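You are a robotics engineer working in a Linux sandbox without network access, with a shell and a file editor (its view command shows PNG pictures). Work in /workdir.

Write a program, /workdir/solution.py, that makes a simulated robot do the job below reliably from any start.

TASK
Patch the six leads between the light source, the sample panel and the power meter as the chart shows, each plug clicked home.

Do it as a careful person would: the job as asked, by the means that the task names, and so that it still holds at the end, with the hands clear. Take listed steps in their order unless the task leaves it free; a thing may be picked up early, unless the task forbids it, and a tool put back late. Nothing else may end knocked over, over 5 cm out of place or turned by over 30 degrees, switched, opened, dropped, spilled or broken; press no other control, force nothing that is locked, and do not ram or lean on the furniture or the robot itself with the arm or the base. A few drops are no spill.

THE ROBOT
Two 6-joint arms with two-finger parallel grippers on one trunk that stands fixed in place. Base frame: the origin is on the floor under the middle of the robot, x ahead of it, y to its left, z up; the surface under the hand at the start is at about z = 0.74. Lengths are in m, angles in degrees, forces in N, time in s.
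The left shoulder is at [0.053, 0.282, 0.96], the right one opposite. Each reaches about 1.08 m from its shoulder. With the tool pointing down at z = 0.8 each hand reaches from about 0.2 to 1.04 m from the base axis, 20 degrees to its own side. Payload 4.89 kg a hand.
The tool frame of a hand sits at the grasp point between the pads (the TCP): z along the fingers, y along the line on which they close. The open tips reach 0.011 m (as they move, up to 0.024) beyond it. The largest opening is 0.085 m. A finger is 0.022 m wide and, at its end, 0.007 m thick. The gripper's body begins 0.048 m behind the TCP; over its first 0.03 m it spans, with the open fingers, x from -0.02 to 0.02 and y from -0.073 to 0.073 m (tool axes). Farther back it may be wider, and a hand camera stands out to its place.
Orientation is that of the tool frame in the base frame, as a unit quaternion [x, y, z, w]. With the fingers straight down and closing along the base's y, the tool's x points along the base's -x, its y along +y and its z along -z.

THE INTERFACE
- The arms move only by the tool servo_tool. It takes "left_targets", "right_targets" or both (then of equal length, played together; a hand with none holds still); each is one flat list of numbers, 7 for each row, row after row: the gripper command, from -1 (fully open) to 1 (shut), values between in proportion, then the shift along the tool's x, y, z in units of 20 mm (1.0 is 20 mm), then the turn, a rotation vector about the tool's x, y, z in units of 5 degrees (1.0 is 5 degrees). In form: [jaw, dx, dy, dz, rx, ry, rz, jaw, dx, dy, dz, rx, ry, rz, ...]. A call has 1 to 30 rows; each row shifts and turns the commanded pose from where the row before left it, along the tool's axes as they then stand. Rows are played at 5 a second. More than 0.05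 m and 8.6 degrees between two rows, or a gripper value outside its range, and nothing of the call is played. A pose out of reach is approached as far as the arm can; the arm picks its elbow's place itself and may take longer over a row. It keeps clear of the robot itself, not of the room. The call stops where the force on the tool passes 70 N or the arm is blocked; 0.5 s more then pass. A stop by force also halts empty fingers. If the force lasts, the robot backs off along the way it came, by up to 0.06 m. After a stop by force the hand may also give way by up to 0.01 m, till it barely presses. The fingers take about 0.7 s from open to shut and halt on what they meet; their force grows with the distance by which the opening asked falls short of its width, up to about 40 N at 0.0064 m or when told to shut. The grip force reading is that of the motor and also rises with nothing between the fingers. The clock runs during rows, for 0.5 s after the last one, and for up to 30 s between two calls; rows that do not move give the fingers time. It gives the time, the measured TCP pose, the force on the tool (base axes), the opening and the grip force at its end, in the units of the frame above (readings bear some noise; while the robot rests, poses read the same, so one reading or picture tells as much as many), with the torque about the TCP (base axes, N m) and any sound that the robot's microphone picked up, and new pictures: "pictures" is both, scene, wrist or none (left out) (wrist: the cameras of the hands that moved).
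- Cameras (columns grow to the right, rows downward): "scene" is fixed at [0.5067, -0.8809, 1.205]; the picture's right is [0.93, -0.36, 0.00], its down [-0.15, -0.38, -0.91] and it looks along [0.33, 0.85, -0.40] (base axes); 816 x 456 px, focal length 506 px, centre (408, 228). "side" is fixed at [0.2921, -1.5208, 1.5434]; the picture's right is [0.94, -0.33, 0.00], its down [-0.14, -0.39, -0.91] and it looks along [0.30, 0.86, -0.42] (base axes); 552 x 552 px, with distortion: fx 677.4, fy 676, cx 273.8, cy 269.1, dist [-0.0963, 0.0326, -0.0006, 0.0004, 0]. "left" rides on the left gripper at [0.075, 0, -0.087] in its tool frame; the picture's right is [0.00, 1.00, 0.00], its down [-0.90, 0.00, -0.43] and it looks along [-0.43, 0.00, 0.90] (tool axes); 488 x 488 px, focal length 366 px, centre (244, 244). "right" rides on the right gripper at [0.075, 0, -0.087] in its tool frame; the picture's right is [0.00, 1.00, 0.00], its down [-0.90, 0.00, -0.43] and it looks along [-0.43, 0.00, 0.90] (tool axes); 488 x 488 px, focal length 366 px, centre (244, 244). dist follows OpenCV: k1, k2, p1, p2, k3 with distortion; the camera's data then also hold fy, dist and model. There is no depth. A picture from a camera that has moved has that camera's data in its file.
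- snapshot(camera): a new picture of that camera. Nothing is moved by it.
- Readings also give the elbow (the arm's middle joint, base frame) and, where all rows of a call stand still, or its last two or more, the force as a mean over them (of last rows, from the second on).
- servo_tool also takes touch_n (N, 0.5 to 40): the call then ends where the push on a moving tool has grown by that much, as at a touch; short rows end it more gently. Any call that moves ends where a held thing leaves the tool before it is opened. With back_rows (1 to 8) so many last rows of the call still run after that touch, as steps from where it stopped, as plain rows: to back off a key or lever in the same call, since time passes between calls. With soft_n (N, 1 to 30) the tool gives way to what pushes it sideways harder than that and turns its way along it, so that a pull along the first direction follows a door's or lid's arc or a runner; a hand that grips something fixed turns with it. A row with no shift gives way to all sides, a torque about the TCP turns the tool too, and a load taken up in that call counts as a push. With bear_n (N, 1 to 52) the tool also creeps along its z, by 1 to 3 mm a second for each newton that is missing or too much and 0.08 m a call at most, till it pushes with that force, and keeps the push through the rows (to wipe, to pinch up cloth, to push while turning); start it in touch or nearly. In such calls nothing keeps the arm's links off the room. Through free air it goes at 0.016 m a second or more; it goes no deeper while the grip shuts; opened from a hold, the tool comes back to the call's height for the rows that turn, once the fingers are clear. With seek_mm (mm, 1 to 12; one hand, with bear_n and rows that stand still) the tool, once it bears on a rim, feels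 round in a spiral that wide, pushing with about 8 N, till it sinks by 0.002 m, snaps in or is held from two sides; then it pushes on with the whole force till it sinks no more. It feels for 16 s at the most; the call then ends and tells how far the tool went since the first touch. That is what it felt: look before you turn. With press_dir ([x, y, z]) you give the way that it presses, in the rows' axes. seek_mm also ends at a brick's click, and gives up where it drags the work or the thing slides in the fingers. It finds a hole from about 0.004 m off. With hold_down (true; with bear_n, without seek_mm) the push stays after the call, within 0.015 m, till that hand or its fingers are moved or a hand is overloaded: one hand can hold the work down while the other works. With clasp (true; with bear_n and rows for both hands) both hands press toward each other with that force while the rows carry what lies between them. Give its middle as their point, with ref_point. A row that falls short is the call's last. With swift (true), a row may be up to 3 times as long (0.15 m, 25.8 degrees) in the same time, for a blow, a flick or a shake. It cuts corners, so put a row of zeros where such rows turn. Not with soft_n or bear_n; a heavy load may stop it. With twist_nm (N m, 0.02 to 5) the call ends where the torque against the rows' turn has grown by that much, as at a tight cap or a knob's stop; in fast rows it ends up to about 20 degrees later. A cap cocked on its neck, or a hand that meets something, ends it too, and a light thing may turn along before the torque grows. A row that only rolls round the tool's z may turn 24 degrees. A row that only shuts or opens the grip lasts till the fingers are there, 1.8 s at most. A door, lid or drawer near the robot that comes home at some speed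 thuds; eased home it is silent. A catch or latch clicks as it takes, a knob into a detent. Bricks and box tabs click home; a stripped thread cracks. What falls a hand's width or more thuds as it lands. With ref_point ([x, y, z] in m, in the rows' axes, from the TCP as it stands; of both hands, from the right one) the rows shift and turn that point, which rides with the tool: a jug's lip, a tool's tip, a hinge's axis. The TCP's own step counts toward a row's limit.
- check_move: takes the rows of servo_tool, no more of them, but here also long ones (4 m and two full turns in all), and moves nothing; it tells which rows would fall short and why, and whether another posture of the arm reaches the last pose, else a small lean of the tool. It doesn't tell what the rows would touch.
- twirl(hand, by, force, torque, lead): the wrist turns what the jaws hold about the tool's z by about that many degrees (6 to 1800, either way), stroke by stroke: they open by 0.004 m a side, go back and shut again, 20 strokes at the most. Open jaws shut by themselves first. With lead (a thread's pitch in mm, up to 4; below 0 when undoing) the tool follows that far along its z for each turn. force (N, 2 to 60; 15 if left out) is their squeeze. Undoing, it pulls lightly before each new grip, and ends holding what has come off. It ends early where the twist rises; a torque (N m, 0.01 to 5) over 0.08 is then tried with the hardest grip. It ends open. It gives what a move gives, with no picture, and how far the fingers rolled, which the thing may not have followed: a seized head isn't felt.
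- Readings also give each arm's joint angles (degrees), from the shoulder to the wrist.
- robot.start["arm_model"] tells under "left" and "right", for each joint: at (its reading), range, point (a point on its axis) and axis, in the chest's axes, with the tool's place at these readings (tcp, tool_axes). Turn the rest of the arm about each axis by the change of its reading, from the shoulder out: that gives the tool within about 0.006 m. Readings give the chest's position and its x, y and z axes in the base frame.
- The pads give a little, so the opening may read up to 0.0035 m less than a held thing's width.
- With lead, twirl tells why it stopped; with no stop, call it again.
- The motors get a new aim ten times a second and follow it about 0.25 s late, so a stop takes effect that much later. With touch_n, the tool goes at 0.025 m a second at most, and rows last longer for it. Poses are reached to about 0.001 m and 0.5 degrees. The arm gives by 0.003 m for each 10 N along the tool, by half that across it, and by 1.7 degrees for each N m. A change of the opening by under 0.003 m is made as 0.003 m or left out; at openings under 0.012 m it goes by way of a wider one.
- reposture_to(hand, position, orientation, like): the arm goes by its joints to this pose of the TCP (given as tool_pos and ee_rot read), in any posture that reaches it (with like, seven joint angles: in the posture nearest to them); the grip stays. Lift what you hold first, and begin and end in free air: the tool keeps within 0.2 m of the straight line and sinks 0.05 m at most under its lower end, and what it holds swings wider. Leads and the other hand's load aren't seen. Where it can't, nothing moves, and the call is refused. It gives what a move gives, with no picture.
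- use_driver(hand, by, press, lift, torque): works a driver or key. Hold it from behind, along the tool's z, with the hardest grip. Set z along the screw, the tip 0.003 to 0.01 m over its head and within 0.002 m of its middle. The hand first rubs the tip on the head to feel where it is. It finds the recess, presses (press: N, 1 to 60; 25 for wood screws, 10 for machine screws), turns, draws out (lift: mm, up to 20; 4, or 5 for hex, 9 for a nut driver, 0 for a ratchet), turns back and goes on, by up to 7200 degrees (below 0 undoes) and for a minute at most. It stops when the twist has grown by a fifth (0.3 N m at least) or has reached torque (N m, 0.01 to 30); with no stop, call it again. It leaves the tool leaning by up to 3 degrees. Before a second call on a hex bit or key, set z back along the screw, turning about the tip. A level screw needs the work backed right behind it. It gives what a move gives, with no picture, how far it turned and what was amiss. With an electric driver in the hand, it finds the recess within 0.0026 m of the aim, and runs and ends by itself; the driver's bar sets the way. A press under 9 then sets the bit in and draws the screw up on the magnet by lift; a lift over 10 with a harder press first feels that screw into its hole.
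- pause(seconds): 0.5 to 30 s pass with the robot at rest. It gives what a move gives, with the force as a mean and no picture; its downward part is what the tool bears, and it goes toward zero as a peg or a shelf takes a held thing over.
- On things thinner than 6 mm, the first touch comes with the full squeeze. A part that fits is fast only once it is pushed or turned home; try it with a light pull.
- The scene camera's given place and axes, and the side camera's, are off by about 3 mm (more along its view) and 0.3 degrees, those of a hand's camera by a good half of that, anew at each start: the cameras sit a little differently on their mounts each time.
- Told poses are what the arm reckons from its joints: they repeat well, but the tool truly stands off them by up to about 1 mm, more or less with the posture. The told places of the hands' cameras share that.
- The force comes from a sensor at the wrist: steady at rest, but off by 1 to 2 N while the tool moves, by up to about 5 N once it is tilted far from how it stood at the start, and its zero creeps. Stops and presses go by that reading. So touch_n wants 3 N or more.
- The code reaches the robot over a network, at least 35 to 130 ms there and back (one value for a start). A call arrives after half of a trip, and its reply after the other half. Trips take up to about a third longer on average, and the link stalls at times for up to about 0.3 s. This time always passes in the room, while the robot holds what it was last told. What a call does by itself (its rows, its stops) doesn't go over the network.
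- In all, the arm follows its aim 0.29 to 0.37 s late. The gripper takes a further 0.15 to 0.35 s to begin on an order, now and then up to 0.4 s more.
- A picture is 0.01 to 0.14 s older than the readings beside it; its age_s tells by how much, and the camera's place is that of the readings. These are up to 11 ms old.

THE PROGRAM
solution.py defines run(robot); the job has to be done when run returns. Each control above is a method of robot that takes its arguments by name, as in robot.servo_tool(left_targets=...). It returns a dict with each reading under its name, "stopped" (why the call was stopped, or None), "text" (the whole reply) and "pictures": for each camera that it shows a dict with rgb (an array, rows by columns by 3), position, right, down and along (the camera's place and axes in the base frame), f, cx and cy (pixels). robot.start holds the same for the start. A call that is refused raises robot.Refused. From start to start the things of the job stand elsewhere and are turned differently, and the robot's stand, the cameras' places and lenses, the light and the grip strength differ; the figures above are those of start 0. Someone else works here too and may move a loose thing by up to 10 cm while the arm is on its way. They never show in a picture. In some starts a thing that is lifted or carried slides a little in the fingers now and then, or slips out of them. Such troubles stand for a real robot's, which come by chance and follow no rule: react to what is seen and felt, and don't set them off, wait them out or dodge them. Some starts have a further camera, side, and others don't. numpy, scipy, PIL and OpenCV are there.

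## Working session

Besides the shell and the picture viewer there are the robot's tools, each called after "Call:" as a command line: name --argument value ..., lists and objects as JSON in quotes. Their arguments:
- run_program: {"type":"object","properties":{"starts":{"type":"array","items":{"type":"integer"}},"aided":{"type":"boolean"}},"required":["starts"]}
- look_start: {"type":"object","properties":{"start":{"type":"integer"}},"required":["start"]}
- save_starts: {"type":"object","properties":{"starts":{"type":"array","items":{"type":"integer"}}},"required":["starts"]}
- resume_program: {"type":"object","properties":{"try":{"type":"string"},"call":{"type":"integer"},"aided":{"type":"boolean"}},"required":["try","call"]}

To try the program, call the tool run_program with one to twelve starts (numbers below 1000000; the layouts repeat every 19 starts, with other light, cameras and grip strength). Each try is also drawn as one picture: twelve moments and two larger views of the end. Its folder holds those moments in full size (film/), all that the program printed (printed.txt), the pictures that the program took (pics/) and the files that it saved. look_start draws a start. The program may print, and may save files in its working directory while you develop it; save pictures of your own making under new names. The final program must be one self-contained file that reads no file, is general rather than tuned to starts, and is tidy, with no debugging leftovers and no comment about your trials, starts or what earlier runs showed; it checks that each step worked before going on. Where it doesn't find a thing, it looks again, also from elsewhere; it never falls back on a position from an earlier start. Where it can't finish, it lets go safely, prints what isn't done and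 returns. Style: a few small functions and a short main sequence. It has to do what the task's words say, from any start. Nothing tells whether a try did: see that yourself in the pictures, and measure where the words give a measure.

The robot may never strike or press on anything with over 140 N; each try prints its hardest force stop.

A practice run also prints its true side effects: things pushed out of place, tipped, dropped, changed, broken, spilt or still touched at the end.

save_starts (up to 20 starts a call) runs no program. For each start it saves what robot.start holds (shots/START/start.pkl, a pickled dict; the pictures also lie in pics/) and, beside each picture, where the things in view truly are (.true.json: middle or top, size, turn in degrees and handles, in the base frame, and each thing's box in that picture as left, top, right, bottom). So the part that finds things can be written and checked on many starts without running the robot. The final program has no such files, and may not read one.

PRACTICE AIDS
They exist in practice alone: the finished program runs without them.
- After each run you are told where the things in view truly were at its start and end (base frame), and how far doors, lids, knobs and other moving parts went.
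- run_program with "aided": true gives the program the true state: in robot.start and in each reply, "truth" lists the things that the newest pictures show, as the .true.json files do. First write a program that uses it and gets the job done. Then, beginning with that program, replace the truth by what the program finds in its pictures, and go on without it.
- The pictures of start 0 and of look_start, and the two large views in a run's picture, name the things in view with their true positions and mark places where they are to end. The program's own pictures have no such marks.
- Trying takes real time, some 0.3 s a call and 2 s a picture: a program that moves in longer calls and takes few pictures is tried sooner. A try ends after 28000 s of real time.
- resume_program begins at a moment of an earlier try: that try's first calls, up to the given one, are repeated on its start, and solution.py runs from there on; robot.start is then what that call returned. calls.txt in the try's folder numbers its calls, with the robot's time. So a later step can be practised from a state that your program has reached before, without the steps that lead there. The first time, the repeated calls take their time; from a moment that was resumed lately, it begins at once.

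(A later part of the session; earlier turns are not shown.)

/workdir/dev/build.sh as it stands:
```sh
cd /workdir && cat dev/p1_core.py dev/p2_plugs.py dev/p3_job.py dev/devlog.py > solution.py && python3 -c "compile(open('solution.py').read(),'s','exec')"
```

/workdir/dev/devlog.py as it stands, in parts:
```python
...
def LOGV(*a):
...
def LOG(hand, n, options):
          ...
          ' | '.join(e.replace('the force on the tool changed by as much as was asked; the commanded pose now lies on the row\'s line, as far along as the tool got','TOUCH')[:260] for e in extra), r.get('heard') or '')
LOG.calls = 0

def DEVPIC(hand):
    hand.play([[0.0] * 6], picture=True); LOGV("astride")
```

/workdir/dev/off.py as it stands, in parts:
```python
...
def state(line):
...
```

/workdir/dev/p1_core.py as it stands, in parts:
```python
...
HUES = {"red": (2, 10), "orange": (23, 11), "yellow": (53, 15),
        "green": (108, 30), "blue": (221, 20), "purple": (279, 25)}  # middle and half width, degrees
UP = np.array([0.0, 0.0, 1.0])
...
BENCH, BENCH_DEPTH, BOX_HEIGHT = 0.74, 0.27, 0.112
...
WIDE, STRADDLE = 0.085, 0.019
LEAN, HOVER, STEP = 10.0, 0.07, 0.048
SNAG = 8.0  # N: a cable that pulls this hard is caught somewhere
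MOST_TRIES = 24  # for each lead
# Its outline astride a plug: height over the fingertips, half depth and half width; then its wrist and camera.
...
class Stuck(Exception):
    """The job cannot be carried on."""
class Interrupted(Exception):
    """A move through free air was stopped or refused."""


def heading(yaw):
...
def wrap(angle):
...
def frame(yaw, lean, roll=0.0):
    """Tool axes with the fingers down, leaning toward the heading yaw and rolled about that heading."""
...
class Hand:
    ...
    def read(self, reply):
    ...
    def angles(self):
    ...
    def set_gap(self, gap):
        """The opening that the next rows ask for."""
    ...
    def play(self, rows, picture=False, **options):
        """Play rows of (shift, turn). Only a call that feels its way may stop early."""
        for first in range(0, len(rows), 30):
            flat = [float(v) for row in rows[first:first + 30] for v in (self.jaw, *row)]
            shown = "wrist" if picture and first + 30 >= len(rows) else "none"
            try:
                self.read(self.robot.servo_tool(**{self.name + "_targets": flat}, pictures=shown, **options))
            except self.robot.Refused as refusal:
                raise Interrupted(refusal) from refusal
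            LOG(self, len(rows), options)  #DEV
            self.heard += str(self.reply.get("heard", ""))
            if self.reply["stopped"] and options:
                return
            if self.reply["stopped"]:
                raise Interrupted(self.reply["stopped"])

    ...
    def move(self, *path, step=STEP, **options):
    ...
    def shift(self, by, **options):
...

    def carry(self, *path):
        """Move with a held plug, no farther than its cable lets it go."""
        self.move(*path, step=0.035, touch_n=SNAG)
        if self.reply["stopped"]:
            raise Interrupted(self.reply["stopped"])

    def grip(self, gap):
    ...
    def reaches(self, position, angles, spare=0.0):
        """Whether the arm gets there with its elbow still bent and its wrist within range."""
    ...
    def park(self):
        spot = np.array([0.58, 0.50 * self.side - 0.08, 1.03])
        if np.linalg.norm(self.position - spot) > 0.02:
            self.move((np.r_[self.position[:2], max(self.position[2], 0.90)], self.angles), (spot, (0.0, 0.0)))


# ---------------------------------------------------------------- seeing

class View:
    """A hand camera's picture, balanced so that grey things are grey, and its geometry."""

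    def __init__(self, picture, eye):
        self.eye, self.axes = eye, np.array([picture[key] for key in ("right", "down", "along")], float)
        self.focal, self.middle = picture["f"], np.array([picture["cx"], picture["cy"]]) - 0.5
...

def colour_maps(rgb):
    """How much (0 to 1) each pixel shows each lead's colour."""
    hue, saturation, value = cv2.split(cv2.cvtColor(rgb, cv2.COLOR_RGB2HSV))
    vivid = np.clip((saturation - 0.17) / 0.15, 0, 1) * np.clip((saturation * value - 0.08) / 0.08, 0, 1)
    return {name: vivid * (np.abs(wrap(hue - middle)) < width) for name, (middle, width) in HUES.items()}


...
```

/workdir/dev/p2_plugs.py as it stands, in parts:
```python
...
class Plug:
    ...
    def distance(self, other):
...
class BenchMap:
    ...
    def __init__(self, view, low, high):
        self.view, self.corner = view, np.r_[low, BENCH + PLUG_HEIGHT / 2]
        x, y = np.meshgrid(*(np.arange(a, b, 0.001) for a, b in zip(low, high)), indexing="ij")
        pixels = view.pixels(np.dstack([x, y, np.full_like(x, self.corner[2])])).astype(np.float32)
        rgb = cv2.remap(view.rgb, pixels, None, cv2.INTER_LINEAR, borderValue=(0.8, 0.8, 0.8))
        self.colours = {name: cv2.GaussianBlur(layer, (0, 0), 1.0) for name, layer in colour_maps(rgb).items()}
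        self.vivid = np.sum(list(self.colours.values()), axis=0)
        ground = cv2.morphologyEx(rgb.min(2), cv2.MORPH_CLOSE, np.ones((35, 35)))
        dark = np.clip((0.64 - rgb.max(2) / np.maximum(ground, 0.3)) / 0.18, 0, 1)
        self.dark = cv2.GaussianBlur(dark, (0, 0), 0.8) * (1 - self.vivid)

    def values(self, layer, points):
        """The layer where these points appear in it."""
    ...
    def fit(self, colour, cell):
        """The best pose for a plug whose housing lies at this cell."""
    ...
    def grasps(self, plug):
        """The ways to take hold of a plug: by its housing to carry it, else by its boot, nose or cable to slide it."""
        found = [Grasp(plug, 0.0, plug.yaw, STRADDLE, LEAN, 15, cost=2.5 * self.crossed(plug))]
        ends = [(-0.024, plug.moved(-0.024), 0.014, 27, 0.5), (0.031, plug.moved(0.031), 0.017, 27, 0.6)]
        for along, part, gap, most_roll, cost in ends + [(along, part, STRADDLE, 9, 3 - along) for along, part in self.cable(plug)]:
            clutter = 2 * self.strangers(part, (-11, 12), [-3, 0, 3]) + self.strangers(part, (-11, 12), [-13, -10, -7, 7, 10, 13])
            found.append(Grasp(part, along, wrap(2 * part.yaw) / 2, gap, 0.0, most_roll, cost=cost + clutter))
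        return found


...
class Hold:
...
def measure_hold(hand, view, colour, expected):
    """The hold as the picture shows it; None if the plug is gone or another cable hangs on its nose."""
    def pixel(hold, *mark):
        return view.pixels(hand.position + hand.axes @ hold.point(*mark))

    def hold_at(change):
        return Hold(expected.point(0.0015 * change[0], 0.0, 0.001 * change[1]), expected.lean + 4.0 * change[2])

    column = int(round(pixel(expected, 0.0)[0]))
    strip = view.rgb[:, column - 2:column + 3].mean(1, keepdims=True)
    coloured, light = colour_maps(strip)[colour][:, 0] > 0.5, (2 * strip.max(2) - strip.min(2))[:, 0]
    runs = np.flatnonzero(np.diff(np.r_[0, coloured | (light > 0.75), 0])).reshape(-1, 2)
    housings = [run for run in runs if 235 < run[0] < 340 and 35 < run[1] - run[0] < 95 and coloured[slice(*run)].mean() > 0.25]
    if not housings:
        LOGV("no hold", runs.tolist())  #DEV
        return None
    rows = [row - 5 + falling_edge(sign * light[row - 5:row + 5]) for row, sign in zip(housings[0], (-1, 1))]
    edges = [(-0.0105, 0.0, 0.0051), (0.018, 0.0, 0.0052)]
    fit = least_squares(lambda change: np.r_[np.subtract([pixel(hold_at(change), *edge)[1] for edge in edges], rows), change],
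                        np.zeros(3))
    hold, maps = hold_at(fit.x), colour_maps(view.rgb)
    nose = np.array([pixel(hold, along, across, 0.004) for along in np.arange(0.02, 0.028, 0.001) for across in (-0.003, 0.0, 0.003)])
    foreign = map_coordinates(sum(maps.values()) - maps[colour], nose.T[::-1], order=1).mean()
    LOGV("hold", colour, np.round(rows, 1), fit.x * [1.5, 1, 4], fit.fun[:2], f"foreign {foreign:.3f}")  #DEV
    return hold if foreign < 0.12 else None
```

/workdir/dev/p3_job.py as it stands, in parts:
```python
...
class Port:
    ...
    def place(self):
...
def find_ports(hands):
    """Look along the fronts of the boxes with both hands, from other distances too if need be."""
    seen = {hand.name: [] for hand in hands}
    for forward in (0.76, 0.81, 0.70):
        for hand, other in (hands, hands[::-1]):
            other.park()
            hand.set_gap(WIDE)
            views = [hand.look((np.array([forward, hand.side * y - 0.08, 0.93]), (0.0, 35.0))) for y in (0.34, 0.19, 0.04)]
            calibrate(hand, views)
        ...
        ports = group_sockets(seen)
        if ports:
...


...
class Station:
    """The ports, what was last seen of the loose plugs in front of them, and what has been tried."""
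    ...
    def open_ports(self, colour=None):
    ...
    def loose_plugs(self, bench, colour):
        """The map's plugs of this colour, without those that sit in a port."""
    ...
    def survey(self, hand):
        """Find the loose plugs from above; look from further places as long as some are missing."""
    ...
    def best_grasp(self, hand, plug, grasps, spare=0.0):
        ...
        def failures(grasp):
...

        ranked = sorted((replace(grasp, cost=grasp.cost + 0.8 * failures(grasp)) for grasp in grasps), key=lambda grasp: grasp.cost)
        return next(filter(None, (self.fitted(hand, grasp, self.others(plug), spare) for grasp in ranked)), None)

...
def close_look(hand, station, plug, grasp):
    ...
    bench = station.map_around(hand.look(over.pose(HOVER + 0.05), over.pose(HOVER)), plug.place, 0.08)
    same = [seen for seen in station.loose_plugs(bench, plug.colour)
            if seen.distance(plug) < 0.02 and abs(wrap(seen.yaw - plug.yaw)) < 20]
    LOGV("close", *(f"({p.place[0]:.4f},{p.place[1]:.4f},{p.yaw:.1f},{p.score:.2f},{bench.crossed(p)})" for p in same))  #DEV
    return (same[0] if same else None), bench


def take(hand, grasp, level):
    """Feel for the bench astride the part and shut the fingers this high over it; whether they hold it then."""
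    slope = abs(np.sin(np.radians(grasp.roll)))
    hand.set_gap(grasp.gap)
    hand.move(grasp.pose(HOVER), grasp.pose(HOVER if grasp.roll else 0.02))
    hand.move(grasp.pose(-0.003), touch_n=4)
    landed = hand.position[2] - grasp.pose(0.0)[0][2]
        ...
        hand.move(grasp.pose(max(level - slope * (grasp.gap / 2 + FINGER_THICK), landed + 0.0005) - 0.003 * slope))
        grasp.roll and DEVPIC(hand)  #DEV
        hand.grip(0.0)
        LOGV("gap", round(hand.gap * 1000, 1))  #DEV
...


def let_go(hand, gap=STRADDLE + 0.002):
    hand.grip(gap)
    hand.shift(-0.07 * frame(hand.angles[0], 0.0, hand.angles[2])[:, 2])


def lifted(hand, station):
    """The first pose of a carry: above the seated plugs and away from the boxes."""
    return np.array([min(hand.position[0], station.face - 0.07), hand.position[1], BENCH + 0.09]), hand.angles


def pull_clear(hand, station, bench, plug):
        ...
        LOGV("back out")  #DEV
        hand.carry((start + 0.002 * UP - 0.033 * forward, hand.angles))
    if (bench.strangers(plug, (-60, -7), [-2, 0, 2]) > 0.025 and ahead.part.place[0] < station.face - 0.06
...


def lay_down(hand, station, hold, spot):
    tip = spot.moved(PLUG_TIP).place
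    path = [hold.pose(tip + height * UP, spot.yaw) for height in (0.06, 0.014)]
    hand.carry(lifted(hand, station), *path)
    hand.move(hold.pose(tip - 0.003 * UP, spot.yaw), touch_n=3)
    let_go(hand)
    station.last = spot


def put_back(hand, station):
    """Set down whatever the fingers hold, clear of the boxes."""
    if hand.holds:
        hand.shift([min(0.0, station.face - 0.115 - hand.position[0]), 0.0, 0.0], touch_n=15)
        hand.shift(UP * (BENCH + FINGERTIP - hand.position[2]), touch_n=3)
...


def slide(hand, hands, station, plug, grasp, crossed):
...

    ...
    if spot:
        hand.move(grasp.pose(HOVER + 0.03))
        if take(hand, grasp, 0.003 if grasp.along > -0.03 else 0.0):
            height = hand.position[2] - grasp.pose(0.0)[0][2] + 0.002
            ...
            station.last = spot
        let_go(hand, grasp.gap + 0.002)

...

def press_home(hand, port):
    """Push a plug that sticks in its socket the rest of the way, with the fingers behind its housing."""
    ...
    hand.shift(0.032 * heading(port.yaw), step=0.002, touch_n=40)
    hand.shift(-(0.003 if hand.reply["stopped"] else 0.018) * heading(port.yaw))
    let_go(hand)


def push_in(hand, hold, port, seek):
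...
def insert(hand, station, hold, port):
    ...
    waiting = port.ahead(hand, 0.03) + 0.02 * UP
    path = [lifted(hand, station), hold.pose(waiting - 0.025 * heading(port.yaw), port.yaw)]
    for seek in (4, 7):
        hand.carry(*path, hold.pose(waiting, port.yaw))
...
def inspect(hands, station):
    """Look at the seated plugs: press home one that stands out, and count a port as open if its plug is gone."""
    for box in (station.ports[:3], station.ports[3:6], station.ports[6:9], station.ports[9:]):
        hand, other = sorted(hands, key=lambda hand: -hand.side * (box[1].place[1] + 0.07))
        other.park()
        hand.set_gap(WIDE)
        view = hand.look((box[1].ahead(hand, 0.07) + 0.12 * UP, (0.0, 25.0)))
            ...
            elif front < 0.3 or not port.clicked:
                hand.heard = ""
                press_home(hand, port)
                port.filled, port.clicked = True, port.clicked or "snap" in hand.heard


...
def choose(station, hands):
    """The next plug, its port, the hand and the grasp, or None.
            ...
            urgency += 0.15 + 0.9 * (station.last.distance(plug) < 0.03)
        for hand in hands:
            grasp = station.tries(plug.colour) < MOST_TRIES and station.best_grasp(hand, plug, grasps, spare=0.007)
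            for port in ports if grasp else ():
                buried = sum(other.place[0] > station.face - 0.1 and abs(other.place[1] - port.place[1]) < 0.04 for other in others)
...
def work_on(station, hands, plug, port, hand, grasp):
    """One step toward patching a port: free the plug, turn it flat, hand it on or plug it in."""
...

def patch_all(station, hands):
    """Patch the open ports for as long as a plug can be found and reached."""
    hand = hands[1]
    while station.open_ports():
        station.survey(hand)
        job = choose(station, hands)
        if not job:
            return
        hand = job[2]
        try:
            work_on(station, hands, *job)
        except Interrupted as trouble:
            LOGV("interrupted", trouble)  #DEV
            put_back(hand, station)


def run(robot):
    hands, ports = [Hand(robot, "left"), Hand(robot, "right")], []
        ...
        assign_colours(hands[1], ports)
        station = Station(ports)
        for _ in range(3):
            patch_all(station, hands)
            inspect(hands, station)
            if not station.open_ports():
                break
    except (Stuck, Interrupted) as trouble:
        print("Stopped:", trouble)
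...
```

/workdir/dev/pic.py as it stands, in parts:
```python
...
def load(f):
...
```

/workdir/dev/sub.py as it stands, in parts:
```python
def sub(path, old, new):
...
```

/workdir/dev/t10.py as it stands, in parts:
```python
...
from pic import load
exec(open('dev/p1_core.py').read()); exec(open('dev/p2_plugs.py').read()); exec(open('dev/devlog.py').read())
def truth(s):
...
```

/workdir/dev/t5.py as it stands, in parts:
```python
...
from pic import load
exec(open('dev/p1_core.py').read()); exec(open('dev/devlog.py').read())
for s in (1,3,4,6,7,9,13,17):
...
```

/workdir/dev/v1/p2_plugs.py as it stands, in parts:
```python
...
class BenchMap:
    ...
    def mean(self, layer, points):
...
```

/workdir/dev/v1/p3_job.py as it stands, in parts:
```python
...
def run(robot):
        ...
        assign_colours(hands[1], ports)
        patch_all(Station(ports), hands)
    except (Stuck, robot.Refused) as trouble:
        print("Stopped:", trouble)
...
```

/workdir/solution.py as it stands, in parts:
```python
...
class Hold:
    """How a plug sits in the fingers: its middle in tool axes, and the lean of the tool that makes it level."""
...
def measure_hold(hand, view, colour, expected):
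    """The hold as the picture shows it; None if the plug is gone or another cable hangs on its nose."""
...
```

```bash
cd /workdir/dev; python3 - <<'EOF'
from sub import sub
# --- vividness independent of hue
sub('p1_core.py','''def colour_maps(rgb):
    """How much (0 to 1) each pixel shows each lead's colour."""
    hue, saturation, value = cv2.split(cv2.cvtColor(rgb, cv2.COLOR_RGB2HSV))
    vivid = np.clip((saturation - 0.17) / 0.15, 0, 1) * np.clip((saturation * value - 0.08) / 0.08, 0, 1)
    return {name: vivid * (np.abs(wrap(hue - middle)) < width) for name, (middle, width) in HUES.items()}
''','''def vividness(rgb):
    """How much (0 to 1) each pixel shows a colour rather than grey."""
    _, saturation, value = cv2.split(cv2.cvtColor(rgb, cv2.COLOR_RGB2HSV))
    return np.clip((saturation - 0.17) / 0.15, 0, 1) * np.clip((saturation * value - 0.08) / 0.08, 0, 1)


def colour_maps(rgb):
    """How much (0 to 1) each pixel shows each lead's colour."""
    hue, vivid = cv2.cvtColor(rgb, cv2.COLOR_RGB2HSV)[..., 0], vividness(rgb)
    return {name: vivid * (np.abs(wrap(hue - middle)) < width) for name, (middle, width) in HUES.items()}
''')
sub('p2_plugs.py','''        self.vivid = np.sum(list(self.colours.values()), axis=0)
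''','''        self.vivid = cv2.GaussianBlur(vividness(rgb), (0, 0), 1.0)
''')
# --- guarded moves
sub('p1_core.py','''    def carry(self, *path):
        """Move with a held plug, no farther than its cable lets it go."""
        self.move(*path, step=0.035, touch_n=SNAG)
        if self.reply["stopped"]:
            raise Interrupted(self.reply["stopped"])
''','''    def ease(self, *path):
        """Move among the cables: go on after a passing tug, but give up at a taut cable or a lost plug."""
        slack, held = self.force, self.holds
        for pose in path:
            for tugs in range(1, 7):
                self.move(pose, step=0.035, touch_n=SNAG)
                if not self.reply["stopped"]:
                    break
                if tugs == 6 or held and not self.holds or np.linalg.norm(self.force - slack) > SNAG:
                    raise Interrupted(self.reply["stopped"])
''')
sub('p1_core.py','SNAG = 8.0  # N','SNAG = 9.0  # N')
sub('p1_core.py','MOST_TRIES = 24  # for each lead','MOST_TRIES, MOST_MISHAPS = 30, 25  # for each lead; in all')
s=open('p3_job.py').read().replace('hand.carry(','hand.ease('); open('p3_job.py','w').write(s)
# --- reversed hold
sub('p2_plugs.py','''    """The hold as the picture shows it; None if the plug is gone or another cable hangs on its nose."""''',
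 '''    """The hold as the picture shows it; None if the plug is gone or back to front, or another cable hangs on its nose."""''')
sub('p2_plugs.py','''    hold, maps = hold_at(fit.x), colour_maps(view.rgb)
    nose = np.array([pixel(hold, along, across, 0.004) for along in np.arange(0.02, 0.028, 0.001) for across in (-0.003, 0.0, 0.003)])
    foreign = map_coordinates(sum(maps.values()) - maps[colour], nose.T[::-1], order=1).mean()
    LOGV("hold", colour, np.round(rows, 1), fit.x * [1.5, 1, 4], fit.fun[:2], f"foreign {foreign:.3f}")  #DEV
    return hold if foreign < 0.12 else None''','''    hold, maps = hold_at(fit.x), colour_maps(view.rgb)
    foreign = shown(sum(maps.values()) - maps[colour], range(20, 28), (-3, 0, 3))
    blunt = min(shown(1.0 * (view.rgb.max(2) < 0.5), range(-22, -18), [across]) for across in (-4.6, 4.6))
    LOGV("hold", colour, np.round(rows, 1), fit.x * [1.5, 1, 4], fit.fun[:2], f"foreign {foreign:.3f} blunt {blunt:.2f}")  #DEV
    return hold if foreign < 0.12 and blunt < 0.7 else None''')
sub('p2_plugs.py','''    column = int(round(pixel(expected, 0.0)[0]))''','''    def shown(layer, alongs, acrosses):
        pixels = np.array([pixel(hold, along / 1000, across / 1000, 0.004) for along in alongs for across in acrosses])
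        return map_coordinates(layer, pixels.T[::-1], order=1).mean()

    column = int(round(pixel(expected, 0.0)[0]))''')
# --- costs
sub('p2_plugs.py','(along, part, STRADDLE, 9, 3 - along)','(along, part, STRADDLE, 9, 2.1 - along)')
sub('p3_job.py','grasp.cost + 0.8 * failures(grasp)','grasp.cost + 1.3 * failures(grasp)')
# --- close look
sub('p3_job.py','''    same = [seen for seen in station.loose_plugs(bench, plug.colour)
            if seen.distance(plug) < 0.02 and abs(wrap(seen.yaw - plug.yaw)) < 20]
''','''    same = [seen for seen in station.loose_plugs(bench, plug.colour) if seen.distance(plug) < 0.02]
''')
# --- let go
sub('p3_job.py','''def let_go(hand, gap=STRADDLE + 0.002):
    hand.grip(gap)
    hand.shift(-0.07 * frame(hand.angles[0], 0.0, hand.angles[2])[:, 2])
''','''def let_go(hand, station, gap=STRADDLE + 0.002):
    """Open the fingers and draw them out toward the ports, so that a loop that lies round one of them goes slack."""
    hand.grip(gap)
    out = hand.position - 0.05 * frame(hand.angles[0], 0.0, hand.angles[2])[:, 2]
    clear = np.array([np.clip(station.face - 0.1, out[0] - 0.04, out[0] + 0.07), out[1], max(BENCH + 0.17, out[2])])
    hand.ease((out, hand.angles), (clear if hand.reaches(clear, hand.angles) else np.r_[out[:2], clear[2]], hand.angles))
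''')
s=open('p3_job.py').read().replace('let_go(hand)','let_go(hand, station)').replace('let_go(hand, grasp.gap + 0.002)','let_go(hand, station, grasp.gap + 0.002)')
s=s.replace('press_home(hand, port)','press_home(hand, station, port)')
open('p3_job.py','w').write(s)
sub('p3_job.py','hand.position[1], BENCH + 0.09]), hand.angles','hand.position[1], BENCH + CARRY]), hand.angles')
sub('p1_core.py','LEAN, HOVER, STEP = 10.0, 0.07, 0.048','LEAN, HOVER, CARRY, STEP = 10.0, 0.07, 0.11, 0.048')
sub('p3_job.py','''    path = [lifted(hand, station), hold.pose(waiting - 0.025 * heading(port.yaw), port.yaw)]
''','''    path = [lifted(hand, station), hold.pose(waiting - 0.025 * heading(port.yaw) + 0.02 * UP, port.yaw)]
''')
sub('p3_job.py','for height in (0.06, 0.014)]','for height in (0.08, 0.014)]')
sub('p3_job.py','''        hand.move(grasp.pose(HOVER + 0.03))
        if take(''','''        if take(''')
sub('p3_job.py','''    hand.set_gap(grasp.gap)
    hand.move(grasp.pose(HOVER), grasp.pose(HOVER if grasp.roll else 0.02))
''','''    turning = [(hand.position + 0.06 * UP, hand.angles), grasp.pose(HOVER + 0.06)] * int(abs(grasp.yaw - hand.angles[0]) > 25)
    hand.set_gap(grasp.gap)
    hand.move(*turning, grasp.pose(HOVER), grasp.pose(HOVER if grasp.roll else 0.02))
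''')
sub('p3_job.py','''    """Set down whatever the fingers hold, clear of the boxes."""
    if hand.holds:
''','''    """Give way to what pulls at the hand, and set down whatever its fingers hold, clear of the boxes."""
    pull = np.linalg.norm(hand.force)
    if pull > 6.0:
        hand.shift(0.03 * hand.force / pull, touch_n=SNAG)
    if hand.holds:
''')
sub('p3_job.py','''    hand = hands[1]
    while station.open_ports():
        station.survey(hand)
        job = choose(station, hands)
        if not job:
            return
        hand = job[2]
        try:
            work_on(station, hands, *job)
        except Interrupted as trouble:
            LOGV("interrupted", trouble)  #DEV
            put_back(hand, station)
''','''    hand, mishaps, hindered = hands[1], 0, False
    while (station.open_ports() or hindered) and mishaps < MOST_MISHAPS:
        try:
            if hindered:
                put_back(hand, station)
            hindered = False
            station.survey(hand)
            job = choose(station, hands)
            if not job:
                return
            if job[2] is not hand:
                hand.park()
            hand = job[2]
            work_on(station, hands, *job)
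        except Interrupted as trouble:
            LOGV("interrupted", trouble)  #DEV
            mishaps, hindered = mishaps + 1, True
''')
EOF
grep -n "hands\[hand is hands\[0\]\].park()" p3_job.py; sed -n '/^def insert/,/^def inspect/p' p3_job.py
```

```text
418:    hands[hand is hands[0]].park()
def insert(hand, station, hold, port):
    """Carry the held plug to its port and click it home; lay it down again if it won't go in."""
    waiting = port.ahead(hand, 0.03) + 0.02 * UP
    path = [lifted(hand, station), hold.pose(waiting - 0.025 * heading(port.yaw) + 0.02 * UP, port.yaw)]
    for seek in (4, 7):
        hand.ease(*path, hold.pose(waiting, port.yaw))
        seen = measure_hold(hand, hand.look(), port.colour, hold)
        if not seen or not seen.fit_to_insert():
            break
        hold, hand.heard = seen, ""
        port.filled = push_in(hand, hold, port, seek) > 0.007 or "snap" in hand.heard
        if port.filled:
            let_go(hand, station)
            if "snap" not in hand.heard:
                LOGV("press home")  #DEV
                press_home(hand, station, port)
            port.clicked = "snap" in hand.heard
            return
        path = [(hand.position - 0.025 * heading(port.yaw), hand.angles)]
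    lying = Plug(port.colour, np.r_[hand.position[:2], BENCH + PLUG_HEIGHT / 2], port.yaw)
    lay_down(hand, station, hold, station.free_spot(lying, [hand], [0.0]))


def inspect(hands, station):
```

```bash
cd /workdir/dev; python3 - <<'EOF'
from sub import sub
s=open('p3_job.py').read()
a=s.index('def patch_all('); b=s.index('def run(robot)')
s=s[:a]+'''def recover(hand, station):
    for _ in range(5):
        with suppress(Interrupted):
            return put_back(hand, station)
    raise Stuck(f"the {hand.name} hand is caught")


def patch_all(station, hands):
    """Work on the open ports for as long as a plug can be found and reached, and check the result."""
    hand, checks = hands[1], 0
    for _ in range(MOST_STEPS):
        try:
            job = None
            if station.open_ports():
                station.survey(alone(hand, hands))
                job = choose(station, hands)
            if job:
                hand = job[2]
                work_on(station, hands, *job)
                continue
            inspect(hands, station)
            checks += 1
            if checks == 3 or not station.open_ports():
                return
        except Interrupted as trouble:
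            LOGV("interrupted", trouble)  #DEV
            recover(trouble.hand, station)


'''+s[b:]
open('p3_job.py','w').write(s)
sub('p3_job.py','''        station = Station(ports)
        for _ in range(3):
            patch_all(station, hands)
            inspect(hands, station)
            if not station.open_ports():
                break
''','''        patch_all(Station(ports), hands)
''')
sub('p3_job.py','    hands[hand is hands[0]].park()\n','    alone(hand, hands)\n')
sub('p3_job.py','''        for hand, other in (hands, hands[::-1]):
            other.park()
            hand.set_gap(WIDE)
''','''        for hand in hands:
            alone(hand, hands).set_gap(WIDE)
''')
sub('p3_job.py','''        hand, other = sorted(hands, key=lambda hand: -hand.side * (box[1].place[1] + 0.07))
        other.park()
''','''        hand = alone(max(hands, key=lambda hand: hand.side * (box[1].place[1] + 0.07)), hands)
''')
sub('p3_job.py','''            let_go(hand, station)
            if "snap" not in hand.heard:
                LOGV("press home")  #DEV
                press_home(hand, station, port)
            port.clicked = "snap" in hand.heard
            return
''','''            port.clicked = "snap" in hand.heard
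            let_go(hand, station)
            if not port.clicked:
                LOGV("press home")  #DEV
                press_home(hand, station, port)
            return
''')
sub('p3_job.py','''    hand.shift(-(0.003 if hand.reply["stopped"] else 0.018) * heading(port.yaw))
    let_go(hand, station)
''','''    hand.shift(-(0.003 if hand.reply["stopped"] else 0.018) * heading(port.yaw))
    port.clicked = port.clicked or "snap" in hand.heard
    let_go(hand, station)
''')
sub('p3_job.py','''                hand.heard = ""
                press_home(hand, station, port)
                port.filled, port.clicked = True, port.clicked or "snap" in hand.heard
''','''                port.filled, hand.heard = True, ""
                press_home(hand, station, port)
''')
sub('p3_job.py','        grasp.roll and DEVPIC(hand)  #DEV\n','')
sub('p1_core.py','MOST_TRIES, MOST_MISHAPS = 30, 25  # for each lead; in all','MOST_TRIES, MOST_STEPS = 30, 110  # for each lead; in all')
sub('p1_core.py','''    """A move through free air was stopped or refused."""
''','''    """A move was refused, or stopped where nothing should have been in its way."""

    def __init__(self, hand, reason):
        super().__init__(reason)
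        self.hand = hand
''')
s=open('p1_core.py').read().replace('Interrupted(refusal)','Interrupted(self, refusal)').replace('Interrupted(self.reply','Interrupted(self, self.reply'); open('p1_core.py','w').write(s)
sub('p1_core.py','''(spot, (0.0, 0.0)))


# ---''','''(spot, (0.0, 0.0)))


def alone(hand, hands):
    """This hand, once the other is out of its way."""
    hands[hand is hands[0]].park()
    return hand


# ---''')
s=open('devlog.py').read()
s=s[:s.index('def DEVPIC')].replace("LOG.calls = 0","""    if r.get('pictures') and r.get('truth'):
        import json; print(json.dumps([LOG.calls, r['truth']], default=lambda a: np.asarray(a).tolist()), file=_TRUTH, flush=True)
LOG.calls = 0
_TRUTH = open('truth.jsonl', 'w')""")
open('devlog.py','w').write(s)
EOF
sh build.sh; cd /workdir; python3 -m pyflakes solution.py 2>/dev/null; cat > dev/t21.py <<'EOF'
exec(open('/workdir/dev/off.py').read())
L=[l for l in open('runs/016_start20/log.txt') if 'PIC' in l]
cam=np.array([75.4877, -0.0249, -87.7796])/1000
h0=state(L[2]); hold=Hold((np.array([0.6613,0.1518,0.7455])-h0.position)@h0.axes*[1,0,1],10.0)
for f,l in zip(('193','195','197'),L[2:]):
    h=state(l); v=View(load(f'runs/016_start20/pics/{f}_left.png'),h.position+h.axes@cam)
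    print(measure_hold(h,v,'yellow',hold))
EOF
python3 dev/t21.py; python3 dev/t20.py | grep -v "false.* b("; cat dev/jx.sh dev/js.sh
```

```text
hold yellow [285.3 341.3] [-0.9719 -0.469   0.5111] [0.0769 0.1487] foreign 0.000 blunt 1.00
None
hold yellow [284.8 341.3] [-0.9671 -0.4519  0.0819] [0.0978 0.1204] foreign 0.186 blunt 1.00
None
hold yellow [284.8 341.3] [-0.9744 -0.4552  0.0808] [0.0987 0.1212] foreign 0.140 blunt 1.00
None
0.3359494209289551 r(0.717,0.094,-69|0.57/0.37) r(0.704,0.034,-91|0.51/0.31) y(0.662,0.158,-100|0.79/0.68)
0.2405562400817871 r(0.717,0.094,-69|0.70/0.46) y(0.662,0.159,-100|0.87/0.78)
196
[[  0.3    0.03 -12.55  -6.61  -4.84]
 [  0.55   0.13  -1.86  -3.56  -3.8 ]
 [  0.71   0.2    0.39  -0.04  -0.2 ]
 [  0.8    0.23   2.11   3.24   4.26]
 [  0.85   0.26   2.67   7.82   7.35]]
#!/bin/sh
# only the jobs that were not plain, for each run
for r in "$@"; do echo "== $r: $(grep -c ^JOB runs/$r/log.txt) jobs, max carry force $(grep "'touch_n': 8.0" runs/$r/log.txt | python3 -c "
import sys,re,numpy as np
print(round(max([0]+[np.linalg.norm(np.array(re.search(r'f=\[(.*?)\]',l)[1].split(),float)) for l in sys.stdin]),1))")"
sh dev/js.sh $r 70 | sed -E 's/inspect [A-Z0-9 ]{1,5} (1.0|0.9[0-9]*) (1.0|0.9[0-9]*) ?//g; s/close \([-0-9.,]*,1\.[3-9][0-9]*,\) //; s/touch -?[0-3]\.[0-9] gap 14.[2-5] //; s/hold fed [3-7].[0-9] pushed [A-Z0-9 ]* snap [0-9.]*/OK/; s/^JOB //' | grep -v -E "^[a-z]+ [A-Z0-9 ]+ (left|right) #[0-9]+ (back out |draw on )*(OK|relay) ?(S[0-9]+)? ?$|^S12 $"; done
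#!/bin/sh
# job summary
awk '/^  #/{n=$1; next} /^survey/{print "S" NF-1; next} /^astride/{next} /^hold/{print "hold" ($NF>0.05?"!"$NF:""); next} /^JOB/{print $0 " " n; next} {print}' runs/$1/log.txt | tail -n +16 | cut -c1-${2:-150} | paste -sd" " | sed "s,JOB,\nJOB,g; s,False,,g; s,grasp 0.0 -*0.0 ,,g; s, 0.0 -*0.0 #, #,g"
```

```bash
cd /workdir; cat > dev/jx.py <<'EOF'
"""jx.py [-a] RUN... : the jobs that were not plain"""
import sys,re,numpy as np
args=sys.argv[1:]; every='-a' in args; args=[a for a in args if a!='-a']
for run in args:
    L=open(f'/workdir/runs/{run}/log.txt').read().split('\n'); jobs=[]; n=0; t=0; miss=None
    for i,l in enumerate(L):
        if l.startswith('  #'):
            n=int(l.split()[0][1:]); t=l.split()[1]
            if jobs and "'touch_n': 9.0" in l and 'TOUCH' in l:
                jobs[-1].append(f"tug#{n}({np.linalg.norm(np.array(re.search(r'f=.(.*?)]',l)[1].split(),float)):.0f})")
            if jobs and 'passed its limit' in l: jobs[-1].append(f"FORCE#{n}("+re.search(r'limit at (\d+)',l)[1]+")")
            if jobs and 'left the tool' in l: jobs[-1].append(f"LOST#{n}")
            if jobs and 'thud' in l: jobs[-1].append("thud")
            continue
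        w=l.split()
        if not w: continue
        if w[0]=='survey':
            left=12-sum('OK' in j or any(x.startswith('pushed') and 'snap' in x for x in j) for j in jobs)
            if len(w)-1!=left and jobs: jobs[-1].append(f"[seen {len(w)-1}/{left}]")
        elif w[0]=='JOB': jobs.append([f"#{n} {w[1]} {''.join(w[2:-3])} {w[-3][0]}"]); plan=(float(w[-2]),float(w[-1]))
        elif not jobs: continue
        elif w[0]=='close':
            if len(w)==1: jobs[-1].append('NOTSEEN')
            else:
                v=w[1].strip('()').split(','); jobs[-1].append(f"({float(v[0]):.2f},{float(v[1]):.2f},{float(v[2]):.0f}"+(f" s{v[3]}" if float(v[3])<0.6 else '')+(' X' if v[4]=='True' else '')+')')
        elif w[0]=='grasp':
            a,r=float(w[1]),float(w[2])
            if a or r: jobs[-1].append({0:'housing',-0.024:'boot',0.031:'nose'}.get(a,f'cable{a*-1000:.0f}')+(f'/{r:.0f}' if r else ''))
        elif w[0]=='slide': w[1]=='None' and jobs[-1].append('NOSPOT')
        elif w[0]=='touch': float(w[1])>=5 and jobs[-1].append('land'+w[1])
        elif w[0]=='gap': (not 14.1<float(w[1])<14.67) and jobs[-1].append('g'+w[1])
        elif w[0]=='hold':
            f,b=float(w[-3]),float(w[-1])
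            if f>0.05 or b>0.3: jobs[-1].append(f'hold!f{f:.2f}b{b:.2f}')
        elif w[0]=='fed': (not 3<float(w[1])<8) and jobs[-1].append('fed'+w[1])
        elif w[0]=='pushed': jobs[-1].append('OK' if 'snap' in l else 'push'+w[-1])
        elif w[0]=='inspect': min(map(float,w[-2:]))<0.8 and jobs[-1].append(l)
        elif w[0] in('snag','interrupted'): jobs[-1].append(w[0].upper())
        elif w[0] in('back','draw'): jobs[-1].append(w[0])
        else: jobs[-1].append(l[:40])
    print(f"== {run}: {len(jobs)} jobs, {t}, {open(f'/workdir/runs/{run}/printed.txt').read().strip()[-120:]}")
    for j in jobs:
        rest=[x for x in j[2:] if x not in('OK','relay','back','draw','g0') and not re.fullmatch(r'(boot|housing|nose)(/-?\d+)?|g(7\.[5-9]|8\.[0-6]|11\.[3-8]|14\.[6-9]|15\.[0-3])',x)]
        if every or rest or len(j)<3 or 'X' in j[1] or ' s' in j[1] or not j[1].startswith('('): print(' ',' '.join(j))
EOF
sh dev/build.sh; mkdir -p dev/v5; cp dev/p[123]_*.py dev/devlog.py dev/v5/
```

```text
(no output)
```

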